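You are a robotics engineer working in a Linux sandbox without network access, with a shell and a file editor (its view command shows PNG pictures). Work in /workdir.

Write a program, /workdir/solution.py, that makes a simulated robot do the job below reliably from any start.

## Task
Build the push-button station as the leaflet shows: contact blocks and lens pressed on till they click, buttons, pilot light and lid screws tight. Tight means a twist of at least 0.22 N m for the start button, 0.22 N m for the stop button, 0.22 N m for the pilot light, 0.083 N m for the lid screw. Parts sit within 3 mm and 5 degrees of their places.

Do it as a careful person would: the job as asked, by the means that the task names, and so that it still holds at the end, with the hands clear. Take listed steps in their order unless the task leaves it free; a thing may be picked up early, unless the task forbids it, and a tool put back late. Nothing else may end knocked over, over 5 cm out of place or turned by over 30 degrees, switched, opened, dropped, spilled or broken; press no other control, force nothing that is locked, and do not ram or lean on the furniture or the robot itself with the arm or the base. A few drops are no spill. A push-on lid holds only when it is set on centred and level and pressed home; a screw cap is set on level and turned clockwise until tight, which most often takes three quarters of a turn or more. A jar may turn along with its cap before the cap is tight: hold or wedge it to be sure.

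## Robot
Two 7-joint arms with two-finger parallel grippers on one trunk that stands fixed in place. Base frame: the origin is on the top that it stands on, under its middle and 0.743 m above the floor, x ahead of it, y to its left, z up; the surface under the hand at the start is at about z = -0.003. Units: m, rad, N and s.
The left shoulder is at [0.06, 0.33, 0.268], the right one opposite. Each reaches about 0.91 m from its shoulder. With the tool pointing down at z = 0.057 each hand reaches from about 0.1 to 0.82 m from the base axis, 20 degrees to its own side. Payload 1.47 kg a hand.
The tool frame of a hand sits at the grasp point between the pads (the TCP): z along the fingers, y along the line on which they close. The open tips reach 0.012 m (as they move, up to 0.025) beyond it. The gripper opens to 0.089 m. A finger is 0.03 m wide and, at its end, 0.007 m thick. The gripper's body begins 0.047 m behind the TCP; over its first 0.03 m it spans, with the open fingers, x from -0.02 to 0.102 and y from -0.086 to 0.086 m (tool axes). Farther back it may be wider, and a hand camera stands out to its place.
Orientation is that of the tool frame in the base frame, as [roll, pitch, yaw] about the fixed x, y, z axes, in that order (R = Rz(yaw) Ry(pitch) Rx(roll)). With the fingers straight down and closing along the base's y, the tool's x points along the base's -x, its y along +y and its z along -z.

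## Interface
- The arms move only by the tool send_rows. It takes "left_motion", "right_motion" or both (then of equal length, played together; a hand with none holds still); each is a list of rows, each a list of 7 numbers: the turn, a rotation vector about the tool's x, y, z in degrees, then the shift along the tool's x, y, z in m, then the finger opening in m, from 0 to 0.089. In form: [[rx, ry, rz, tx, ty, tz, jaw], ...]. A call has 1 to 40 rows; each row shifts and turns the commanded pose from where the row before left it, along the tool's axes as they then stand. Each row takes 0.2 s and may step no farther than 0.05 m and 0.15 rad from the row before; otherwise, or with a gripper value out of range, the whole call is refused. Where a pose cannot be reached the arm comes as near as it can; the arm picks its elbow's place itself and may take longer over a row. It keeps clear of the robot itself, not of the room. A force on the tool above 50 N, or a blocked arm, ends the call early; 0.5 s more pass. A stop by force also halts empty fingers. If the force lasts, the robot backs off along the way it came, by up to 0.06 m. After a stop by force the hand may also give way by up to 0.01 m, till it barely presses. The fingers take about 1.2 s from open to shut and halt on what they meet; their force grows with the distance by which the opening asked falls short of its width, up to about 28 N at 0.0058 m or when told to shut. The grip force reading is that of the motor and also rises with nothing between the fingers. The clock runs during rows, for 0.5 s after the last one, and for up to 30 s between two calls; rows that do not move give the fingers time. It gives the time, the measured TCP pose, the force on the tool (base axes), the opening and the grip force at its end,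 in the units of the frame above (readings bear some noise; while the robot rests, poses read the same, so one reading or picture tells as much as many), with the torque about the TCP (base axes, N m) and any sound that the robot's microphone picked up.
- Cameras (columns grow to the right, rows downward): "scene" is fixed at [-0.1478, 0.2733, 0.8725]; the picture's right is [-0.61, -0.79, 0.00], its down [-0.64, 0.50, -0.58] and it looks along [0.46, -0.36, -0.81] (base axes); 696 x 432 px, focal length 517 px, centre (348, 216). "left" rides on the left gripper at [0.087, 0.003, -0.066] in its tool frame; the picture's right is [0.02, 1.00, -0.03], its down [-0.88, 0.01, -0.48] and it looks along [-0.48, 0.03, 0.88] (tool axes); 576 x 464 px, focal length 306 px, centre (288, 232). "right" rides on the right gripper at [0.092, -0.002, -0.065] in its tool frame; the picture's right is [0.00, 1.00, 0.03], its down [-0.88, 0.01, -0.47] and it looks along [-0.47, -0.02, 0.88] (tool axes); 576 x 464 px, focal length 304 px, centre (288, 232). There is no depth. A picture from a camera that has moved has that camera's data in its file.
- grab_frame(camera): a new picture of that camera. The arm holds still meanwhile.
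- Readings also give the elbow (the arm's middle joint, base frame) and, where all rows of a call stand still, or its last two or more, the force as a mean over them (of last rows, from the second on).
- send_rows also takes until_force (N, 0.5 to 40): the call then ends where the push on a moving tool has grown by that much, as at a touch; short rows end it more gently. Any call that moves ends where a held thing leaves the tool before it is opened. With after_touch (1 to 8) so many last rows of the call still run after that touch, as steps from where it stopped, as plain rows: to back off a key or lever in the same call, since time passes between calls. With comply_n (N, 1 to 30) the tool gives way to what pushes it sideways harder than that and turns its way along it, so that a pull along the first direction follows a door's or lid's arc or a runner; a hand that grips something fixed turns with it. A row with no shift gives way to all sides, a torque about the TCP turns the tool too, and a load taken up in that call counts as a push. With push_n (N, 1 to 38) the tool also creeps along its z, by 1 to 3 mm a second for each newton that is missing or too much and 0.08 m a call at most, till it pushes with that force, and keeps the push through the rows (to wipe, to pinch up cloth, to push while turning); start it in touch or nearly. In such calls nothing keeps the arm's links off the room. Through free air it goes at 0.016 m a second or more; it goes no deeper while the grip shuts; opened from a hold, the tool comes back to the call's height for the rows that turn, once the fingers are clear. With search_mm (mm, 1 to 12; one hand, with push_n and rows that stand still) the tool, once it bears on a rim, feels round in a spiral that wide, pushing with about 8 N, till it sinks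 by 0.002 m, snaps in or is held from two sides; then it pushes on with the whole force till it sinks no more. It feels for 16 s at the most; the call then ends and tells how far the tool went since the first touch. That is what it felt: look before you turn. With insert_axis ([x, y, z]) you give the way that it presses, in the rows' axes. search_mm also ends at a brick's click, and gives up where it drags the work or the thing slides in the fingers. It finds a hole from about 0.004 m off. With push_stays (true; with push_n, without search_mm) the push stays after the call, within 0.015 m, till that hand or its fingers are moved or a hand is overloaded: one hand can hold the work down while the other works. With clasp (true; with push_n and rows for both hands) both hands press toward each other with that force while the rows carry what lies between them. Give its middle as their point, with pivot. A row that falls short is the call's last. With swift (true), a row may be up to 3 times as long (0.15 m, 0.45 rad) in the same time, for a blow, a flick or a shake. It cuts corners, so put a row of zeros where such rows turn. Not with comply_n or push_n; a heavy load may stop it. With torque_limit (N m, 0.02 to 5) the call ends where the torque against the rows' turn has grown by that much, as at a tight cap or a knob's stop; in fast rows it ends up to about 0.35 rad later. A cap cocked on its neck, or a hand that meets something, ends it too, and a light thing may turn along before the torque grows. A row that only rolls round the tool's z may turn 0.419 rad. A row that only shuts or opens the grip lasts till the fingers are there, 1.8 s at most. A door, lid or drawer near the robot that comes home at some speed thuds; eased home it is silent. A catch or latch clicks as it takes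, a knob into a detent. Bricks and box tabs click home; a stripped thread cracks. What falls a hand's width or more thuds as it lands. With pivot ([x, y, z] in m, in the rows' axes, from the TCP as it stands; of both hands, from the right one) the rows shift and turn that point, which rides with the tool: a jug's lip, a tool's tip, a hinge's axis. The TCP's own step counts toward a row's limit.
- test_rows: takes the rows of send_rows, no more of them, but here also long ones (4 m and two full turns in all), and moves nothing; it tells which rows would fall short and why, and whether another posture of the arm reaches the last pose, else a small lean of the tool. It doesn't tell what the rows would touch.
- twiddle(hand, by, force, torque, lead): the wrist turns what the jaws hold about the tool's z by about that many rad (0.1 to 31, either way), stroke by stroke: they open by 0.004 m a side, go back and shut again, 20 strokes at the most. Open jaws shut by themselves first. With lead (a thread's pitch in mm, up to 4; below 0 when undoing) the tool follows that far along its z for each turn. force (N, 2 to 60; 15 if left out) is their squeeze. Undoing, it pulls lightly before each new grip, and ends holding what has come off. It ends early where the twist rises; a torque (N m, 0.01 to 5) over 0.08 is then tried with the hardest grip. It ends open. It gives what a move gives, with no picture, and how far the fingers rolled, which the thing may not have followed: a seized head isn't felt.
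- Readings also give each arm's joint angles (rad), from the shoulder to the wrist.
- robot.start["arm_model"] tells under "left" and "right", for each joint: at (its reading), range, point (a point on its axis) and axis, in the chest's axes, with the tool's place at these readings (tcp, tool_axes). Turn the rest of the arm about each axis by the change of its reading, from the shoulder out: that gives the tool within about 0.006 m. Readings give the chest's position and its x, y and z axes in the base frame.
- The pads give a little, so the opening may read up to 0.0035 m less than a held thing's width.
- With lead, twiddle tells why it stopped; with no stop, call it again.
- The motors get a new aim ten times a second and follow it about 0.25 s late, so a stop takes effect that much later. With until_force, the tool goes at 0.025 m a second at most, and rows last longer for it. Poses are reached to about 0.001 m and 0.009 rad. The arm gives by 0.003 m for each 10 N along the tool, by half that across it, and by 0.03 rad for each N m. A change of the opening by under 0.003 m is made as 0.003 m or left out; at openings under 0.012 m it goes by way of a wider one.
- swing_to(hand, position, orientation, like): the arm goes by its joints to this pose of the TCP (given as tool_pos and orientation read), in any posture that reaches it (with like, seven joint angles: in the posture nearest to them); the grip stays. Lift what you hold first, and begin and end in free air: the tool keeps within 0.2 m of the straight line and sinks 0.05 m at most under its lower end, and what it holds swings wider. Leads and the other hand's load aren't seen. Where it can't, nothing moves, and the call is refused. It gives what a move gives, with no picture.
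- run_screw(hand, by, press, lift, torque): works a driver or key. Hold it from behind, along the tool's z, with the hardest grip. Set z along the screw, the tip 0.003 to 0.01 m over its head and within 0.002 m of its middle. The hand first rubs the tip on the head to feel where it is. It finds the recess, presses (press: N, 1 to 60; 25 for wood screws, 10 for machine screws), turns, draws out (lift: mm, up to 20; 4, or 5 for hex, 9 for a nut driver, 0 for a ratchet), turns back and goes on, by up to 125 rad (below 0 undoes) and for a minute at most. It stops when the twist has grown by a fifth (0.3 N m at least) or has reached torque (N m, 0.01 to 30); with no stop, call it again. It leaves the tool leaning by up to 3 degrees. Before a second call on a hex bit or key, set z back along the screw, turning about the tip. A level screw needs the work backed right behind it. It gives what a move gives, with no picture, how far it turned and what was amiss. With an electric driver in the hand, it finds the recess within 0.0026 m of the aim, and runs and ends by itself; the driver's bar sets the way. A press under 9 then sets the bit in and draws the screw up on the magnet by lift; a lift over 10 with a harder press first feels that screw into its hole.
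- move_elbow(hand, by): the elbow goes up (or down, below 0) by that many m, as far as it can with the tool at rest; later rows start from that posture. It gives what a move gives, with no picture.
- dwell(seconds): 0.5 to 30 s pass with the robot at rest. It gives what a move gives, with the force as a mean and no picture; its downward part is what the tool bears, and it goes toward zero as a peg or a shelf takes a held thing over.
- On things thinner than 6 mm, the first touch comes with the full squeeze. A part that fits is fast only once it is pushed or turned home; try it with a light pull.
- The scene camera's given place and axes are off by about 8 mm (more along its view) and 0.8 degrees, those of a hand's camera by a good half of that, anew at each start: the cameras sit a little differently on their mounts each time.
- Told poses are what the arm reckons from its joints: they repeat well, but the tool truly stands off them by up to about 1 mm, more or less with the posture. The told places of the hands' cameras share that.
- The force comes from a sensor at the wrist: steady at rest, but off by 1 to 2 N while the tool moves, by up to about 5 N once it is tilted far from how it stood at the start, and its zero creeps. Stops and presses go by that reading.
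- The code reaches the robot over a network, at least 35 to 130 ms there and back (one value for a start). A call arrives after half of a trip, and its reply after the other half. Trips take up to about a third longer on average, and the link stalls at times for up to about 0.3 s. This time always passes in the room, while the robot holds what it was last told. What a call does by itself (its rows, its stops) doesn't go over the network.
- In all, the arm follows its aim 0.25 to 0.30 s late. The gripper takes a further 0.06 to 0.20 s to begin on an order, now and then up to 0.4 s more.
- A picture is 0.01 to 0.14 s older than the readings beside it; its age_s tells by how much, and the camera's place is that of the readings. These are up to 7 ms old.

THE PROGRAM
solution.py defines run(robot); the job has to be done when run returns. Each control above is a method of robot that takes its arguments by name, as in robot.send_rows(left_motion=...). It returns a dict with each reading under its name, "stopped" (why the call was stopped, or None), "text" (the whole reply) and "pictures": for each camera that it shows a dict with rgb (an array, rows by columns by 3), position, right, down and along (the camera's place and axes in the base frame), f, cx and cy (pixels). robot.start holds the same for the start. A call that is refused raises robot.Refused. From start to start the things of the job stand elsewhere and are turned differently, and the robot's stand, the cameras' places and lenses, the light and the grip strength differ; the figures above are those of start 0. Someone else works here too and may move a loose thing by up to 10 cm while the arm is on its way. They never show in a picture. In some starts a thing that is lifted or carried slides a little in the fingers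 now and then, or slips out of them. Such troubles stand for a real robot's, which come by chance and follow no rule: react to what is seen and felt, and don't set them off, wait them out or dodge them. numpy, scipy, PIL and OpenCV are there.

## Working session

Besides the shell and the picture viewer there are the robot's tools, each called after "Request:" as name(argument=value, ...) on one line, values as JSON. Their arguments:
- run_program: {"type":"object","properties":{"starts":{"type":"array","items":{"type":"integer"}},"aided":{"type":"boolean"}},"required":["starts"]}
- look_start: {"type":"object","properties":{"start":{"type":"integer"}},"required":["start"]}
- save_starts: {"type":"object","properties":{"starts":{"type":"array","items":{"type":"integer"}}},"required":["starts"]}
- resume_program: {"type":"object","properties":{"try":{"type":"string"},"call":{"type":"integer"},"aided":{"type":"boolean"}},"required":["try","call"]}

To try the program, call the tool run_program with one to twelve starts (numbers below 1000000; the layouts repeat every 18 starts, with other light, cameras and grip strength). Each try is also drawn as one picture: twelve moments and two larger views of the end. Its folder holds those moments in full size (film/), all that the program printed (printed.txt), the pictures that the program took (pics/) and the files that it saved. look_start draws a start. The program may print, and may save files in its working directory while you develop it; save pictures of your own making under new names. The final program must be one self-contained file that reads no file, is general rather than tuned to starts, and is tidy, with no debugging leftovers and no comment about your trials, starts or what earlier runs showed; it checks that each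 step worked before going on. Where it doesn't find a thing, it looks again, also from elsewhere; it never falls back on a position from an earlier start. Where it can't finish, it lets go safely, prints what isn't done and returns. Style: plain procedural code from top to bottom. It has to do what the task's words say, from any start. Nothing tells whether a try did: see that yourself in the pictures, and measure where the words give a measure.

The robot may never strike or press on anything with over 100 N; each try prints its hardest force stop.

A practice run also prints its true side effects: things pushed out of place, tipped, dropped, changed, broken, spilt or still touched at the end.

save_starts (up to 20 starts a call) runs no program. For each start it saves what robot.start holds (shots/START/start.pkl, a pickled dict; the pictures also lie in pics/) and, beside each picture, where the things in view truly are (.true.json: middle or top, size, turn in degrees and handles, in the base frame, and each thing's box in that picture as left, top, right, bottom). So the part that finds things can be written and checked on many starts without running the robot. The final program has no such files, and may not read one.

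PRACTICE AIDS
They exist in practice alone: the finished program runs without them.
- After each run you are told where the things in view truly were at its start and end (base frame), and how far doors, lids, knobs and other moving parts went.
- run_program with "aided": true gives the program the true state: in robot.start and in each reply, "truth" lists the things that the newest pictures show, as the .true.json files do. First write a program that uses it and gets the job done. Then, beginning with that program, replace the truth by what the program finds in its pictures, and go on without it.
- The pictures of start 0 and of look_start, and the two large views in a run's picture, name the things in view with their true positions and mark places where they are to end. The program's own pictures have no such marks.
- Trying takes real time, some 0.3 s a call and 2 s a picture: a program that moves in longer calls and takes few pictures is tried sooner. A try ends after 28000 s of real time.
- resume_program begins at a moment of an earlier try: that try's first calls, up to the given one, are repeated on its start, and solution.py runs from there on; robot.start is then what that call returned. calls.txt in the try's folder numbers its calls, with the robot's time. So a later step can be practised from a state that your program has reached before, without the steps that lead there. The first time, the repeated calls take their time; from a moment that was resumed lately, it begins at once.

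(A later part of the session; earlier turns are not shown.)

```bash
cd /workdir && cat src/p7_task.py
```

```text
# ---------------------------------------------------------------- seating parts

def over_seat(part, body=None):
    """How far the part stands from its seat, in mm along the base's axes."""
    return to_body(S["base"], (body or part)["t"]) / MM - part["seat"]


def look_at_station(hand, part, goal):
    """Brings the held part to the goal and fits both it and the station afresh."""
    travel(hand, *tool_for(part, goal))
    view = snap(hand)
    fit_in_hand(hand, part, view)
    refit(S["base"], [view])


def lower_in(hand, part, yaw):
    """Sets the held part into its seat as far as a light push takes it; where it catches, it feels around."""
    rim, rest, limit = FITS[family(part["kind"])][:3]
    S["avoid"].append((hand, *tool_for(part, seat_pose(part, 0, yaw))))
    lookout = seat_pose(part, max(42, 60 - part["seat"][2]), yaw)
    if part["kind"] == "lid":
        sides = [seat_pose(part, 50, yaw, (0, y)) for y in (-95, 95)]
        poses, cloud = [tool_for(part, side) for side in sides], obstacles(coarse=True)
        lookout = sides[np.argmin(postures(hand, poses)[1] - [100 * path_clearance(hand, [p], [R], cloud) for p, R in poses])]
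    for k in range(9 if part["kind"] == "screw" else 6):
        if k % 3 == 0 or k == 1:
            look_at_station(hand, part, lookout)
            move(hand, *tool_for(part, seat_pose(part, max(rim + 11, 26), yaw)))
        aside = turn(EZ, 137 * k)[:2, 0] * 0.5 * np.sqrt(k)
        descend(hand, *tool_for(part, seat_pose(part, rest, yaw, aside)), (rim - rest + 2.5) * MM, 2.5 * MM)
        if over_seat(part)[2] > limit and part["kind"] != "screw":
            hold_still(hand, 3, push_n=12, search_mm=3)
            ease_off(hand)
        if over_seat(part)[2] < limit or "snap" in S["heard"]:
            return S["avoid"].pop()
        rise(hand, max(rim + 3 - over_seat(part)[2], 3) * MM)
    raise RuntimeError(f"the {part['kind']} did not go in")


def ease_off(hand):
    hold_still(hand, 6, push_n=float(max(1.0, 1.5 + S["unloaded"][hand][2])))


def press(hand):
    """Pushes firmly along the fingers and eases off; tells whether something clicked."""
    for force in (30, 38):
        if "snap" not in S["heard"]:
            hold_still(hand, 6, push_n=force)
    ease_off(hand)
    return "snap" in S["heard"]


def grips_from_above(height, width, azimuths):
    """Grips along a part's axis, with the fingertips at this height on it."""
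    return [{"p": EZ * (height + pad_tip(width) + MM), "R": pointing_down(azimuth), "width": width, "cost": 0}
            for azimuth in azimuths]


def reach_over(hand, part, grip, jaw):
    """Takes the empty hand over a seated part, looks at the station and gives the grip's pose."""
    p, R = grip_pose(part, grip)
    travel(hand, p + 0.06 * EZ, R)
    set_jaw(hand, jaw)
    refit(S["base"], [snap(hand)])
    p, R = grip_pose(part, grip)
    move(hand, p + 0.03 * EZ, R)
    return p, R


def press_home(part):
    """Presses a seated block or lens with the fingertips till it clicks."""
    height, width, step = (15, 0.0, 30) if part["kind"] == "lens" else (33, 0.014, 180)
    choices = grips_from_above((height + 4) * MM * S["scale"], width, range(0, 360, step))
    cost, hand, grip, _ = carries([part], [part], choices, obstacles([part]))[0]
    need(np.isfinite(cost), f"the {part['kind']} is out of reach")
    S["heard"] = ""
    descend(hand, *reach_over(hand, part, grip, width), beyond=8 * MM)
    clicked = press(hand)
    sunk = grip_pose(part, grip)[0][2] - tool(hand)[0][2]
    rise(hand, 0.05)
    need(clicked or sunk > 3 * MM, f"the {part['kind']} did not click")
    part["fast"] = True


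def sits_well(part, views):
    """Whether the views show the part in its seat."""
    others, (_, rest, limit, _, _) = in_sight_of(part), FITS[family(part["kind"])]
    fits = []
    for body in (seat_pose(part, over) for over in {0, min(rest, 4)}):
        body["t"] += best_shift(body, views, lattice([EX, EY], [2 * MM] * 2, 0.5 * MM), 1.5, others)[0]
        fits.append(refine(body, views, (2 * MM, 2 * MM, MM, 0.02, 0.02, 0.03), others))
    fit = max(fits, key=lambda fit: judge(fit, views, others))
    off = over_seat(part, fit)
    return judge(fit, views, others) > 0.22 and norm(off[:2]) < 2.5 and off[2] < limit + 0.5


def confirm_seat(hand, part):
    """Looks at the seated part from where the hand is and, in doubt, from all round."""
    part.update(seat_pose(part), seated=True)
    base, lid = S["base"], part["kind"] == "lid"
    station = {**base, "kind": "box", "shape": S["shapes"]["box"]} if lid else base
    for distance in (0.2, 0.26) if lid else (0, 0.16, 0.22):
        views = close_ups(hand, middle(part), distance) if distance else [snap(hand)]
        fit = settled(station, views, [] if lid else in_sight_of(base))
        if convincing(fit):
            base.update(t=fit["t"], R=turn(EZ, heading(fit["R"][:, 0])))
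            follow_base()
            if sits_well(part, views):
                return base.update(kind=station["kind"], shape=station["shape"])
    refit(base, views)
    forget(part)
    raise RuntimeError(f"the {part['kind']} does not sit in its place")


def install(part):
    """Fetches the part and puts it into its seat."""
    look_for(part)
    kind = family(part["kind"])
    floor, symmetry = FITS[kind][3:]
    hand, yaw = fetch(part, [{**seat_pose(part, 8 * (kind == "screw"), yaw), "yaw": yaw} for yaw in range(0, 360, symmetry)], floor)
    S["heard"] = ""
    lower_in(hand, part, yaw)
    part["fast"] = press(hand) if kind in ("block", "lens") else kind not in ("button", "screw")
    let_go(hand, part, 2.5 * MM)
    if kind == "button":
        part.update(seat_pose(part), seated=True)
        roll(hand, np.degrees(-wrist_roll(hand)) - 150)
        run_down(hand, 300, 2)
        loosen(hand, 3 * MM)
    rise(hand, 0.06)
    confirm_seat(hand, part)
    if kind == "lid":
        S["base"].update(kind="box", shape=S["shapes"]["box"])


# ---------------------------------------------------------------- holding the station

def awkwardness(places, axis, tall):
    """How badly a station on these places, with its length along the axis, suits two hands."""
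    ends = [places + k * 0.09 * axis for k in (1, -1)]
    crowding = sum(np.maximum(0.15 - tall[cell_of(end)], 0) for end in ends)
    return norm((places - 0.3 * EX)[..., :2] / [0.1, 0.08]) ** 2 + 5 * axis[0] ** 2 + 100 * crowding


def place_station():
    """Moves the base between the arms if that gives the hands clearly more room."""
    base, places = S["base"], lattice([EX, EY], [0.16, 0.2], 0.01) + 0.32 * EX
    clear = np.ones(MAP_SIZE[::-1], np.uint8)
    clear[cell_of(S["fixtures"][S["fixtures"][:, 2] > S["table"] + 0.065])] = 0
    tall, room = cv2.distanceTransform(clear, cv2.DIST_L2, 5) * CELL, free_room(base)
    outline = np.vstack([lattice([EX, EY], [0.1, 0.03], 0.0099), lattice([EX, EY], [0.015, 0.043], 0.014)]) * S["scale"]
    now, goals = awkwardness(base["t"], base["R"][:, 0], tall), []
    for R in (turn(EZ, yaw) for yaw in range(0, 360, 10)):
        cost = awkwardness(places, R[:, 0], tall)
        cost[room[cell_of(places[:, None] + outline @ R.T)].min(1) < 0.018] = np.inf
        if cost.min() < 0.7 * now - 1:
            goals.append({**resting("base", R, places[cost.argmin()]), "cost": cost.min()})
    if goals:
        carry_out(base, carries([base], goals, grips("base", [floor_under(base)]), obstacles([base]))[0])


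def arm_cloud(hand, q, jaw):
    """Points on the gripper and the forearm in this posture."""
    p, R = (value[0] for value in forward(hand, q[None])[:2])
    halves = np.vstack([np.stack(np.meshgrid(*[np.linspace(a, b, int((b - a) / 0.015) + 2) for a, b in ends.T]), -1).reshape(-1, 3)
                        for ends in gripper_boxes(jaw)])
    balls = spine(hand, q)[:6, None] + 0.06 * unit(lattice(np.eye(3), [2] * 3, 1))
    return np.vstack([np.vstack([halves, halves * [1, -1, 1]]) @ R.T + p, balls.reshape(-1, 3)])


def braces(hand):
    """The ways in which this hand can hold the station by one of its ends."""
    width, found = 58.2 * MM * S["scale"], []
    for end in (-1, 1):
        for lean, height in ((-25, 32), (-35, 37), (-45, 44), (-52, 50), (70, 36)):
            R = pointing_down(90 - 90 * end, lean)
            grip = {"p": vec(86 * end, 0, height) * MM * S["scale"] - R[:, 2] * pad_tip(width), "R": R, "width": width + 0.014}
            cost = grip_costs(hand, [grip], [S["base"]], obstacles([S["base"]]))[0, 0] + abs(lean) / 60
            if np.isfinite(cost):
                q = postures(hand, [grip_pose(S["base"], grip)])[0][0]
                found.append({**grip, "hand": hand, "cost": cost, "cloud": arm_cloud(hand, q, width), "spine": spine(hand, q)})
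    return found


def brace(jobs):
    """Holds the station for one of the jobs, each a hand and the poses that it has to take; gives the job's number."""
    release()
    options, cloud, plans = {hand: braces(other_hand(hand)) for hand in {job[0] for job in jobs}}, obstacles([S["base"]]), []
    for number, (hand, poses) in enumerate(jobs):
        qs, costs = postures(hand, poses)
        if np.isfinite(costs).mean() > 0.8 and min(clearance(p, R, 0.045, cloud) for p, R in poses) > 5 * MM:
            for option in options[hand]:
                room = min(min(clearance(p, R, 0.045, option["cloud"]), arm_clearance(hand, q, option["cloud"], option["spine"][:13]))
                           for q, (p, R) in zip(qs, poses))
                plans += [(np.sort(costs)[len(costs) * 2 // 3] + option["cost"] + 0.03 / room, number, option)] if room > 4 * MM else []
    need(plans, "the station cannot be held")
    _, number, option = min(plans, key=lambda plan: plan[0])
    hand, (p, R) = option["hand"], grip_pose(S["base"], option)
    back = 0.06 * unit(0.5 * EZ - R[:, 2])
    S["avoid"].append((hand, p, R))
    travel(hand, p + back, R)
    set_jaw(hand, option["width"] + 4 * MM)
    refit(S["base"], [snap(hand)])
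    S["brace"], S["resting"][hand] = {**option, "back": back}, option["spine"][:13]
    need(not move(hand, *grip_pose(S["base"], option), step=0.01, until_force=8)["stopped"], "the holding hand met something")
    need(abs(set_jaw(hand, 0) - 57 * MM * S["scale"]) < 4 * MM, "the holding hand missed the station")
    S["avoid"].pop()
    return number


def release():
    """Lets go of the station and clears the holding hand away."""
    if S["brace"]:
        hand, back = S["brace"]["hand"], S["brace"]["back"]
        park(other_hand(hand))
        work_with(hand)
        S["brace"] = None
        loosen(hand, 8 * MM)
        move(hand, tool(hand)[0] + back, step=0.015)


# ---------------------------------------------------------------- tightening

def wrist_roll(hand):
    """The last joint's angle, counted the way that tightens."""
    arm = S["arm"][hand]
    return reading(hand, "joint angles")[6] * np.sign(arm["axis"][6] @ arm["R"][:, 2])


def roll(hand, degrees, step=23.0, rest=0, **options):
    count = int(abs(degrees) // step) + 1
    p, R = aim(hand)
    S["aim"][hand] = p, R @ turn(EZ, degrees)
    jaw = S["jaw"][hand]
    return send(hand, [[0, 0, degrees / count, 0, 0, 0, jaw]] * count + [[0] * 6 + [jaw]] * rest, **options)


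def run_down(hand, span, strokes):
    """Turns the button between the fingers, with a light push, till it resists; keeps hold."""
    place, start = tool(hand)[0], wrist_roll(hand)
    for stroke in range(strokes):
        if stroke:
            loosen(hand, 3 * MM)
            roll(hand, np.degrees(start - wrist_roll(hand)))
        set_jaw(hand, 0)
        move(hand, place - 3 * MM * EZ)
        stopped = roll(hand, span, 12, torque_limit=0.08)["stopped"]
        place[2] = tool(hand)[0][2]
        move(hand, place)
        if stopped:
            break


def wring(hand, zero, torque, rate, span):
    """Turns on in small steps till the twist reaches the torque; gives the greatest twist felt."""
    twist = greatest = 0.0
    while greatest < torque and span > 0:
        step = np.clip((torque - twist) / rate, 2.5, 9)
        roll(hand, step, rest=3)
        twist = reading(hand, "wrist_torque")[2] - zero
        greatest, span = max(greatest, twist), span - step
    return greatest


def tighten_button(part):
    width, _, foot = grip_faces(part["kind"], EZ)[0][1:4]
    width, hands = width * MM * S["scale"], [hand for hand in HANDS for _ in range(12)]
    choices = grips_from_above(max(foot - 1, 19) * MM * S["scale"], width, range(0, 360, 30)) * 2
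    strokes = [[(p, R @ turn(EZ, angle)) for angle in (0, 45, 90)] for p, R in (grip_pose(part, grip) for grip in choices)]
    number = brace(list(zip(hands, strokes)))
    hand = hands[number]
    p, R = reach_over(hand, part, choices[number], width + 9 * MM)
    need(not descend(hand, p, R, beyond=0), f"the fingers did not get to the {part['kind']}")
    hold_still(hand, 3)
    zero, start = reading(hand, "wrist_torque")[2], wrist_roll(hand)
    need(abs(set_jaw(hand, 0) + MM - width) < 3 * MM, f"the fingers missed the {part['kind']}")
    run_down(hand, 85, 16)
    for _ in range(3):
        loosen(hand, 3 * MM)
        roll(hand, np.degrees(start - wrist_roll(hand)))
        set_jaw(hand, 0)
        twist = wring(hand, zero, 0.31, 0.008, 80)
        roll(hand, -np.degrees(0.06 * twist))
        if twist > 0.26:
            break
    loosen(hand, 3 * MM)
    rise(hand, 0.06)
    need(twist > 0.26, f"the {part['kind']} did not get tight")
    part["fast"] = True


def spot_driver(places):
    """Looks for the screwdriver in its stand at these places; tells whether it is there."""
    for place in places[:2]:
        foot = vec(*place[:2], S["table"])
        views = close_ups(nearest_hand(foot), foot + 0.15 * EZ, 0.22, (-28, -14, 0))
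        stand = [{"shape": join([box(-18, 18, -18, 18, -9, 70)]), "R": np.eye(3), "t": foot}]
        fits = [refine({**S["driver"], "R": turn(EZ, yaw), "t": foot + 7 * MM * EZ}, views, LOOSE, stand,
                       reaches=(16, 12, 8, 6, 4, 3, 2, 2)) for yaw in range(0, 180, 45)]
        fit = max(fits, key=lambda fit: judge(fit, views, stand))
        if judge(fit, views, stand) > 0.35:
            S["stand"], S["handles"] = {"t": fit["t"], "R": fit["R"]}, [middle(fit)]
            S["driver"].update(S["stand"])
            map_fixtures()
            return True
    return False


def find_driver():
    """Makes sure that the screwdriver stands in its stand, and where."""
    driver = S["driver"]
    if spot_driver(S["handles"]):
        return
    if "from" in driver:
        look_for(driver)
        goals = [{**S["stand"], "R": S["stand"]["R"] @ turn(EZ, yaw), "yaw": yaw} for yaw in range(0, 360, 20)]
        hand, yaw = fetch(driver, goals, 90)
        stow_driver(hand, goals[yaw // 20])
    else:
        clear = open_ground() & (cv2.dilate(footprints(placed([driver])), disc(15)) == 0)
        S["handles"] = likely_places("driver", np.eye(3), sweep(0.04), clear)
    need(spot_driver(S["handles"]), "the screwdriver was not found")


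def stow_driver(hand, goal):
    driver, over = S["driver"], goal["R"][:, 2] * 0.082 * S["scale"]
    travel(hand, *tool_for(driver, {**goal, "t": goal["t"] + over}))
    fit_in_hand(hand, driver, snap(hand))
    p, R = tool_for(driver, goal)
    move(hand, p + 0.92 * over, R)
    move(hand, p - 0.04 * over, R, step=5 * MM, until_force=6)
    need(norm(tool(hand)[0] - p) < 0.02, "the screwdriver did not go into its stand")
    let_go(hand, driver, 6 * MM)
    del driver["from"]
    rise(hand, 0.08)


def drive(hand, screw, yaw):
    """Runs a screw in with the held screwdriver and makes sure of its twist."""
    driver = S["driver"]
    for _ in range(6):
        driver["seat"] = screw["seat"] + 17.6 * EZ
        look_at_station(hand, driver, seat_pose(driver, 24, yaw))
        move(hand, *tool_for(driver, seat_pose(driver, 8.5, yaw)), step=0.01, until_force=5)
        hold_still(hand, 3)
        zero = reading(hand, "wrist_torque")[2]
        stopped = command("run_screw", hand=hand, by=40, press=10, lift=4, torque=0.11)["stopped"]
        if stopped and over_seat(driver)[2] < 1.5:
            hold_still(hand, 5, push_n=14)
            screw["fast"] = wring(hand, zero, 0.14, 0.005, 40) > 0.11
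            ease_off(hand)
        rise(hand, 0.02)
        if screw["fast"]:
            return
    raise RuntimeError("a screw did not get tight")


def tighten_screws(screws):
    driver, loose = S["driver"], [screw for screw in screws if not screw["fast"]]
    find_driver()
    if not loose:
        return
    hand, width = S["working"], 30.3 * MM * S["scale"]
    choices = grips_from_above(0.141 * S["scale"], width, range(0, 360, 90))
    costs = grip_costs(hand, choices, [driver, {**driver, "t": driver["t"] + 0.08 * EZ}], obstacles([driver])).sum(1) + [0, 1, 0, 1]
    need(np.isfinite(costs.min()), "the screwdriver is out of reach")
    turns = range(0, 360, 30)
    circles = [[(seat_pose(screw, 17.6)["t"] + choices[0]["p"], S["base"]["R"] @ turn(EZ, yaw) @ choices[costs.argmin()]["R"])
                for yaw in turns] for screw in loose]
    brace([(hand, sum(circles, []))])
    work_with(hand)
    pick(hand, driver, choices[costs.argmin()], 0.08 * S["scale"])
    for screw, circle in zip(loose, circles):
        drive(hand, screw, turns[postures(hand, circle)[1].argmin()])
    stow_driver(hand, driver["from"])


# ---------------------------------------------------------------- the job

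def back_off():
    """After a setback: puts back what the working hand holds and takes both hands into free air."""
    hand = S["working"]
    held = [part for part in S["parts"] if "held" in part]
    if not S["brace"] or S["brace"]["hand"] != hand:
        if not held and S["jaw"][hand] == 0:
            loosen(hand)
        move(hand, tool(hand)[0] + 0.05 * EZ * (tool(hand)[0][2] < 0.3), step=0.01)
    for part in held:
        if part is S["driver"] and part["from"]["R"][2, 2] > 0.9:
            stow_driver(hand, part["from"])
        else:
            set_down(hand, part, part["from"])
    release()


def find_station():
    """Looks for the base together with all that is seated on it."""
    base, plain = S["base"], S["base"]["shape"]
    seated = [part for part in S["parts"] if part.get("seated") and (base["kind"] == "base" or part["seat"][2] > 40)]
    S["shapes"][base["kind"]] = join([plain["piece"]] + [moved(part["shape"]["piece"], part["seat"]) for part in seated])
    look_for(base)
    base["shape"] = S["shapes"][base["kind"]] = plain
    del base["hint"]
    follow_base()


def attempt(action, *arguments):
    """Tries the action; after a setback it says why, backs off and gives False."""
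    try:
        if S["shaken"]:
            back_off()
        S["shaken"] = False
        if "hint" in S["base"]:
            find_station()
        action(*arguments)
    except (RuntimeError, S["robot"].Refused) as setback:
        print("Setback:", setback)
        S["shaken"] = True
    return not S["shaken"]


def see_to(action, parts, state, tries=6):
    """Works through the parts till each has reached the state."""
    for _ in range(tries):
        for part in parts:
            for _ in range(2):
                if not part.get(state) and not attempt(action, part):
                    part["setbacks"] = part.get("setbacks", 0) + 1
    need(all(part.get(state) for part in parts), "a step failed again and again")


def build():
    survey()
    for parts in S["steps"]:
        kind = family(parts[0]["kind"])
        if kind in ("block", "grommet", "lid"):
            attempt(place_station) or attempt(place_station)
        see_to(install, parts, "seated", 4)
        if kind == "screw":
            need(any(attempt(tighten_screws, parts) for _ in range(4)), "the screwdriver's work failed again and again")
        else:
            see_to(tighten_button if kind == "button" else press_home, parts, "fast", 2)
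        release()


def run(robot):
    begin(robot)
    try:
        build()
    except (RuntimeError, robot.Refused) as reason:
        print("Stopped:", reason)
    any(attempt(park, S["working"]) for _ in range(2))
    undone = [part["kind"] for part in S["parts"][1:-1] if not (part.get("seated") and part["fast"])]
    print("Not done: " + ", ".join(undone) if undone else "The station is built.")
```

```bash
cd /workdir && cat src/p6_handle.py
```

```text
# ---------------------------------------------------------------- choosing grips
# A grip holds the tool's pose in the part's frame. A floor is a plane in that frame, as an upward
# way and a height, that the fingertips must stay above.

def floor_under(body):
    """The floor that a body rests on."""
    return body["R"][2], (body["shape"]["cloud"] @ body["R"][2]).min() * S["scale"] + 0.9 * MM


def grips(kind, floors):
    """The grips that cover most of a face of the part and keep the fingertips above the floors."""
    found, scale, ups = [], S["scale"], np.array([up for up, _ in floors])
    turning, offsets = (ups @ ups[0]).min() < 0.7, {"block": (0, -4, 4), "grommet": (-4, -2, 2, 4)}.get(family(kind), (0,))
    for axis, width, half, foot, top in grip_faces(kind, ups[0]):
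        if np.abs(ups @ axis).max() > 0.45:
            continue
        centre = vec(*S["shapes"][kind]["middle"][:2], (foot + top) / 2 * MM) * scale
        face = lattice([np.cross(axis, EZ), EZ], [half, (top - foot) / 2], 0.7) * MM * scale
        width, down = width * MM * scale, -unit(ups[-1] - axis * (axis @ ups[-1]))
        for lean in range(-80, 81, 8) if turning else (0, -12, 12, -24, 24, -40, 40):
            ahead = turn(axis, lean) @ down
            if (ups @ ahead).max() > -0.12:
                continue
            side, slides = np.cross(axis, ahead), np.arange(-14, 14.1) * MM
            depths = np.full(len(slides), (face @ ahead).max() + 5 * MM)
            for up, height in floors:
                spare = (centre + np.outer(slides, side)) @ up - height - 15.7 * MM * abs(side @ up)
                depths = np.minimum(depths, (spare - (width / 2 + 7 * MM) * abs(axis @ up)) / -(ahead @ up))
            cover = np.minimum(14.6 * MM - np.abs(face @ side - slides[:, None]), depths[:, None] - MM - face @ ahead)
            cover = np.clip(cover / (2 * MM), 0, 1).mean(1)
            best = np.argmax(cover * (1 - 8 * np.abs(slides)))
            for k in {int(np.clip(best + offset, 0, len(slides) - 1)) for offset in offsets}:
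                if cover[k] > (0.08 if turning and family(kind) != "plate" else 0.005):
                    p = centre + side * slides[k] + ahead * (depths[k] - pad_tip(width) - MM)
                    cost = 0.6 * (1 - cover[k]) + 0.03 * abs(k - best) + (0 if turning else 0.04 * abs(lean))
                    found += [{"p": p, "R": np.c_[sign * side, sign * axis, ahead], "width": width, "cost": cost}
                              for sign in (1, -1)]
    return found


def fitting_grips(kind, floors):
    """The grips with which a part can go into its seat: from straight above, but for what is picked up lying."""
    return [grip for grip in grips(kind, floors) if kind in ("screw", "driver")
            or grip["R"][2, 2] < -0.999 and (family(kind) != "plate" or abs(grip["R"][1, 1]) > 0.9)]


def pinch(points, middle_x, tip):
    """What pads at this place would hold of the points, all in tool axes: its middle, its width and a cost."""
    depth = np.minimum(14.6 * MM - np.abs(points[:, 0] - middle_x), tip - MM - points[:, 2])
    held = points[depth > 0.5 * MM]
    if len(held) < 2:
        return 0, 0, np.inf
    low, high = held[:, 1].min(), held[:, 1].max()
    one, two = (held[np.abs(held[:, 1] - end) < MM][:, ::2] for end in (low, high))
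    skew = norm(one.mean(0) - two.mean(0)) / (high - low + MM)
    taper = np.ptp(points[depth > -2.5 * MM, 1]) - (high - low)
    cost = 3 * skew + 400 * taper + 50 * norm(one.mean(0) + two.mean(0)) + 1.5 * MM / depth.max()
    return (low + high) / 2, high - low, cost if skew < 0.4 and taper < 2.4 * MM and high - low < 0.07 else np.inf


def rough_grips(part):
    """Grips from all sides and at all leans that will do for carrying the part, as it lies, into the open."""
    centre, found = middle(part), []
    points = to_world(part, part["shape"]["cloud"]) - centre
    square = heading(min(part["R"].T, key=lambda axis: abs(axis[2])))
    for azimuth in range(0, 180, 15):
        for lean in (0, -12, 12, -22, 22, -31, 31, -42, 42, -55, 55):
            R = pointing_down(square + azimuth, lean)
            for height in S["table"] - centre[2] + np.array([0.8, 5, 10]) * MM:
                slides = np.arange(-33, 34, 3) * MM
                tips = (height - slides * R[2, 0] + 15.7 * MM * abs(R[2, 0])) / R[2, 2]
                across, width, cost = np.array([pinch(points @ R, *place) for place in zip(slides, tips)]).T
                usable = np.flatnonzero(cost < 4)
                for k in {cost.argmin(), usable[0], usable[-1]} if len(usable) else ():
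                    p = centre + R @ vec(slides[k], across[k], tips[k] - pad_tip(width[k]) - MM)
                    found += [{"p": (p - part["t"]) @ part["R"], "R": part["R"].T @ R * [sign, sign, 1], "width": width[k],
                               "cost": cost[k] + 0.02 * abs(lean), "rough": True} for sign in (1, -1)]
    return found


def grip_pose(body, grip):
    return body["t"] + body["R"] @ grip["p"], body["R"] @ grip["R"]


def grip_costs(hand, choices, bodies, cloud):
    """Per grip and body: what reach and lack of room cost; infinite where it cannot be done."""
    poses = [grip_pose(body, grip) + (grip["width"] + 4 * MM,) for grip in choices for body in bodies]
    cost = np.array([0 if norm(p - 0.25 * R[:, 2] - shoulder(hand)) < 0.74 and over_table(p, R, jaw) > 6 * MM else np.inf
                     for p, R, jaw in poses], float)
    live = np.flatnonzero(cost == 0)
    for k, q, effort in zip(live, *postures(hand, [poses[k] for k in live])) if len(live) else ():
        (p, R, jaw), room = poses[k], 0
        if np.isfinite(effort):
            near = cloud[np.abs(cloud[:, :2] - (p - 0.1 * R[:, 2])[:2]).max(1) < 0.22]
            room = min(clearance(p, R, jaw, near), clearance(p + 0.04 * EZ, R, jaw, near), arm_clearance(hand, q, cloud[::4]))
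        cost[k] = effort + 1.5 * (1 - min(room / 0.015, 1)) ** 2 + 0.002 / room if room > 0.4 * MM else np.inf
        cost[k] += sum(2 * (side == hand and norm(p - p0) < 0.02 and np.sum(R * R0) > 2.9) for side, p0, R0 in S["avoid"])
    return cost.reshape(len(choices), len(bodies)) + [body.get("cost", 0) for body in bodies]


def carries(bodies, goals, choices, cloud):
    """For each body the cheapest carry to one of the goals: its cost, hand, grip and goal."""
    plans = [(np.inf, None, None, None)] * len(bodies)
    few, many = (bodies, goals) if len(bodies) <= len(goals) else (goals, bodies)
    for hand in HANDS if choices and few else ():
        first = grip_costs(hand, choices, few, cloud) + [[grip["cost"] + 0.4 * (hand != S["working"])] for grip in choices]
        kept = np.argsort(first.min(1))[:min(np.isfinite(first).any(1).sum(), max(200 // len(many), 8))]
        for k, second in zip(kept, grip_costs(hand, [choices[k] for k in kept], many, cloud)):
            take, put = (first[k], second) if few is bodies else (second, first[k])
            plans = [min(plan, (cost + put.min(), hand, choices[k], goals[put.argmin()]), key=lambda plan: plan[0])
                     for plan, cost in zip(plans, take)]
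    return plans


def free_room(part):
    """Per cell, the distance from all that stands on the table but the part."""
    return cv2.distanceTransform(np.uint8(~S["taken"] & (footprints(placed([part])) == 0)), cv2.DIST_L2, 5) * CELL


def stagings(part, way, hands):
    """Poses on clear places, well within reach of these hands, in which the part could be set down."""
    room, points = free_room(part), cell_points(S["table"])
    score = 10 * np.minimum(room, 0.1) - 0.5 * norm(points - middle(part)) - 0.5 * norm(points - S["base"]["t"])
    for hand in hands:
        score -= 8 * np.maximum(np.abs(norm(points[..., :2] - shoulder(hand)[:2]) - 0.42) - 0.12, 0)
    score[(room < 0.012 + norm(np.ptp(part["shape"]["cloud"], axis=0)) / 2)
          | (points @ S["wall"][0] > S["wall"][1] - 0.18)] = -np.inf
    bodies = []
    while len(bodies) < 24 + 12 * min(part.get("setbacks", 0), 2) and np.isfinite(score.max()):
        spot = points.reshape(-1, 3)[score.argmax()]
        score[norm(points - spot) < 0.08] = -np.inf
        bodies += [resting(part["kind"], turn(EZ, yaw) @ way, spot) for yaw in range(0, 360, 30)]
    return bodies


def route(part):
    """The ways of resting that the part has to go through, from the last one back to its own."""
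    kind = part["kind"]
    way = max(resting_ways(kind), key=lambda way: way[2] @ part["R"][2])
    if way[2, 2] > 0.9 or kind in ("screw", "driver"):
        return [way]
    halfway = turn(EX, 80) if family(kind) == "plate" else min(resting_ways(kind), key=lambda way: abs(way[2, 2]))
    return [np.eye(3), way] if way[2, 2] > -0.5 else [np.eye(3), halfway, way]


def next_carry(part, goals, floor):
    """The next carry of the part: to a goal if a grip allows it, else to a place with better grips."""
    kind, cloud, ways, allowed = part["kind"], obstacles([part]), route(part), fitting_grips
    hands = {nearest_hand(goals[0]["t"]), nearest_hand(part["t"])}
    if norm((goals[0]["t"] - shoulder(nearest_hand(part["t"])))[:2]) < 0.58 and not part.get("setbacks"):
        hands = {nearest_hand(part["t"])}
    for way in ways:
        if way is ways[-1]:
            direct = carries([part], goals, allowed(kind, [floor_under(part), floor]), cloud)[0]
            if direct[0] < min((goal.get("cost", 0) for goal in goals), default=0) + 4.5:
                return direct
        bodies = stagings(part, way, hands)
        below = floor_under(resting(kind, way, EZ))
        costs = [plan[0] + 2 for plan in carries(bodies, goals, allowed(kind, [below, floor]), cloud)]
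        goals = [{**body, "cost": cost} for body, cost in zip(bodies, costs) if cost < min(min(costs) + 2, 99)]
        floor, allowed = below, grips
    return min(direct, carries([part], goals, grips(kind, [floor_under(part), floor]), cloud)[0], key=lambda plan: plan[0])


# ---------------------------------------------------------------- taking and setting down

def in_sight_of(part):
    """The other parts that may hide some of this one."""
    return [other for other in S["parts"] if other is not part and other["t"] is not None
            and not (other["kind"] == "lid" and S["base"]["kind"] == "box")
            and norm(middle(other) - middle(part)) < (0.2 if is_large(other["kind"]) or is_large(part["kind"]) else 0.07)]


def seat_pose(part, over=0.0, yaw=0.0, aside=(0, 0)):
    """The part as it would stand in its seat, or so many mm over and beside it."""
    return {"kind": part["kind"], "shape": part["shape"], "R": S["base"]["R"] @ turn(EZ, yaw),
            "t": to_world(S["base"], (part["seat"] + [*aside, over]) * MM)}


def follow_base():
    for part in S["parts"]:
        if part.get("seated") and S["base"]["t"] is not None:
            part.update(seat_pose(part))


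def refit(part, views):
    """Fits a part on the table afresh; it has to lie about where it did."""
    fit = settled(part, views, in_sight_of(part))
    if not convincing(fit):
        forget(part)
        raise RuntimeError(f"the {part['kind']} is not where it was")
    part.update(fit, R=spin(EZ * rotvec(fit["R"] @ part["R"].T)[2]) @ part["R"])
    follow_base()


def fit_in_hand(hand, part, view):
    """Fits the held part afresh. Its distance from the camera is left alone unless it has slid down."""
    p, R = tool(hand)
    ray = unit(np.cross(np.cross(R[:, 1], middle(part) - view["c"]), R[:, 1]))
    frame = np.c_[np.cross(R[:, 1], ray), R[:, 1], ray]
    freedom = (3 * MM, 1.5 * MM, 3 * MM, 0.02, 0.1, 0.005) if part is S["driver"] else (MM, 0.3 * MM, 0.02 * MM, 0.005, 0.02, 0.005)
    slides = [{**part, "t": part["t"] - drop * MM * EZ} for drop in np.arange(-2, 12, 0.25)]
    slid = max(slides, key=lambda body: judge(body, [view]))
    fit, other = (refine(body, [view], freedom, (), frame, (6, 4, 3, 2, 2, 1)[skip:])
                  for body, skip in ((part, 0 if part is S["driver"] else 2), (slid, 3)))
    if norm(slid["t"] - part["t"]) > 1.4 * MM and judge(other, [view]) > judge(fit, [view]) - 0.01:
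        fit = other
    hold(hand, part, (fit["t"] - p) @ R, R.T @ fit["R"])


def tool_for(part, goal):
    """The tool pose that brings the held part to the goal."""
    offset, axes = part["in hand"]
    R = goal["R"] @ axes.T
    return goal["t"] - R @ offset, R


def descend(hand, p, R, before=3 * MM, beyond=3 * MM, force=4.0):
    """Goes down to the pose and a little beyond, the last bit slowly; tells whether it touched."""
    reply = move(hand, p + EZ * before, R, step=0.01, until_force=force + 3)
    if not reply["stopped"]:
        reply = move(hand, p - EZ * beyond, R, step=MM, until_force=force)
    return bool(reply["stopped"])


def rise(hand, height):
    return move(hand, aim(hand)[0] + EZ * height, step=0.02)


def pick(hand, part, grip, lift=0.05):
    p, R = grip_pose(part, grip)
    width, room = grip["width"], clearance(p, R, grip["width"], obstacles([part]))
    jaw = width + 2 * np.clip(room - 1.5 * MM, 2 * MM, 6 * MM)
    S["avoid"].append((hand, p, R))
    travel(hand, p + (lift + 0.015) * EZ, R)
    set_jaw(hand, jaw)
    if part is not S["driver"] or part["R"][2, 2] < 0.9:
        refit(part, [snap(hand)])
    p, R = grip_pose(part, grip)
    move(hand, p + (lift - 0.005) * EZ, R)
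    growth, thin = (pad_tip(jaw) - pad_tip(width)) * R[2, 2], family(part["kind"]) in ("plate", "screw")
    if descend(hand, p, R, growth + 3 * MM, thin * (growth + 3.5 * MM)):
        move(hand, vec(*p[:2], tool(hand)[0][2] + growth + 0.7 * MM), R)
        part["t"] = part["t"] + EZ * thin * np.clip(tool(hand)[0][2] - p[2], -2 * MM, 1.5 * MM)
    elif thin:
        move(hand, p, R)
    need(norm(tool(hand)[0] - p) < 3.5 * MM, f"the fingers did not get to the {part['kind']}")
    if abs(set_jaw(hand, 0) + MM - width) > (0.6 * width if "rough" in grip else 3 * MM):
        forget(part)
        raise RuntimeError(f"the fingers missed the {part['kind']}")
    p, R = tool(hand)
    offset = (part["t"] - p) @ R
    offset[1] = -(grip["p"] @ grip["R"])[1]
    part.update({"from": {"t": part["t"], "R": part["R"]}, "width": reading(hand, "width")})
    hold(hand, part, offset, grip["R"].T)
    need(not rise(hand, lift)["stopped"], f"the {part['kind']} did not come free")
    S["avoid"].pop()


def loosen(hand, gap=4 * MM):
    set_jaw(hand, reading(hand, "width") + 2 * gap + 1.5 * MM)


def let_go(hand, part, gap=4 * MM):
    del part["held"]
    loosen(hand, gap)


def set_down(hand, part, goal):
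    p, R = tool_for(part, goal)
    S["avoid"].append((hand, p, R))
    travel(hand, p + 0.04 * EZ, R)
    fit_in_hand(hand, part, snap(hand))
    descend(hand, *tool_for(part, goal), beyond=4 * MM)
    need(norm(middle(part) - middle({**part, **goal})) < 8 * MM, f"something is in the way of the {part['kind']}")
    let_go(hand, part)
    part.update(t=vec(*part["t"][:2], goal["t"][2]), R=goal["R"])
    follow_base()
    rise(hand, 0.06)
    S["avoid"].pop()
    refit(part, [snap(hand)])


def take(part, plan, lift=0.05):
    """Picks the part up as planned; gives the hand and the goal."""
    cost, hand, grip, goal = plan
    need(np.isfinite(cost), f"there is no grip for the {part['kind']}")
    level = S["table"]
    work_with(hand)
    pick(hand, part, grip, lift)
    return hand, {**goal, "t": goal["t"] + EZ * (S["table"] - level)}


def carry_out(part, plan):
    hand, goal = take(part, plan)
    set_down(hand, part, goal)


def clearing(part):
    """The cheapest carry of the part into the open, after a close look at what stands round it."""
    hand = nearest_hand(part["t"])
    for view in close_ups(hand, middle(part), 0.2, (14, 28, 0, -10), 4):
        carve(view)
    map_fixtures()
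    return carries([part], stagings(part, route(part)[-1], [hand]), rough_grips(part), obstacles([part]))[0]


def uncover(part, cramped):
    """Sets aside a part that lies on this one or, if it is cramped, close beside it."""
    for other in sorted(placed([part, S["base"], S["driver"]]), key=lambda other: norm(middle(other) - middle(part))):
        shared = np.sum(cv2.dilate(footprints([part]), disc(12 * cramped)) & footprints([other]))
        if shared > 6 and not other.get("seated") and (cramped or middle(other)[2] > middle(part)[2] + MM):
            return carry_out(other, clearing(other))


def fetch(part, goals, floor):
    """Gets the part into a hand with a grip that suits one of the goals; gives the hand and that goal's turn."""
    uncover(part, False)
    for k in range(6):
        plan = next_carry(part, goals, (EZ, floor * MM * S["scale"]))
        if plan[0] > 11 and k < 2:
            easier = clearing(part)
            plan = easier if easier[0] + 5 < plan[0] else plan
        if not np.isfinite(plan[0]):
            uncover(part, True)
        hand, goal = take(part, plan)
        if "yaw" in goal:
            return hand, goal["yaw"]
        set_down(hand, part, goal)
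    raise RuntimeError(f"no grip of the {part['kind']} suits its seat")
```

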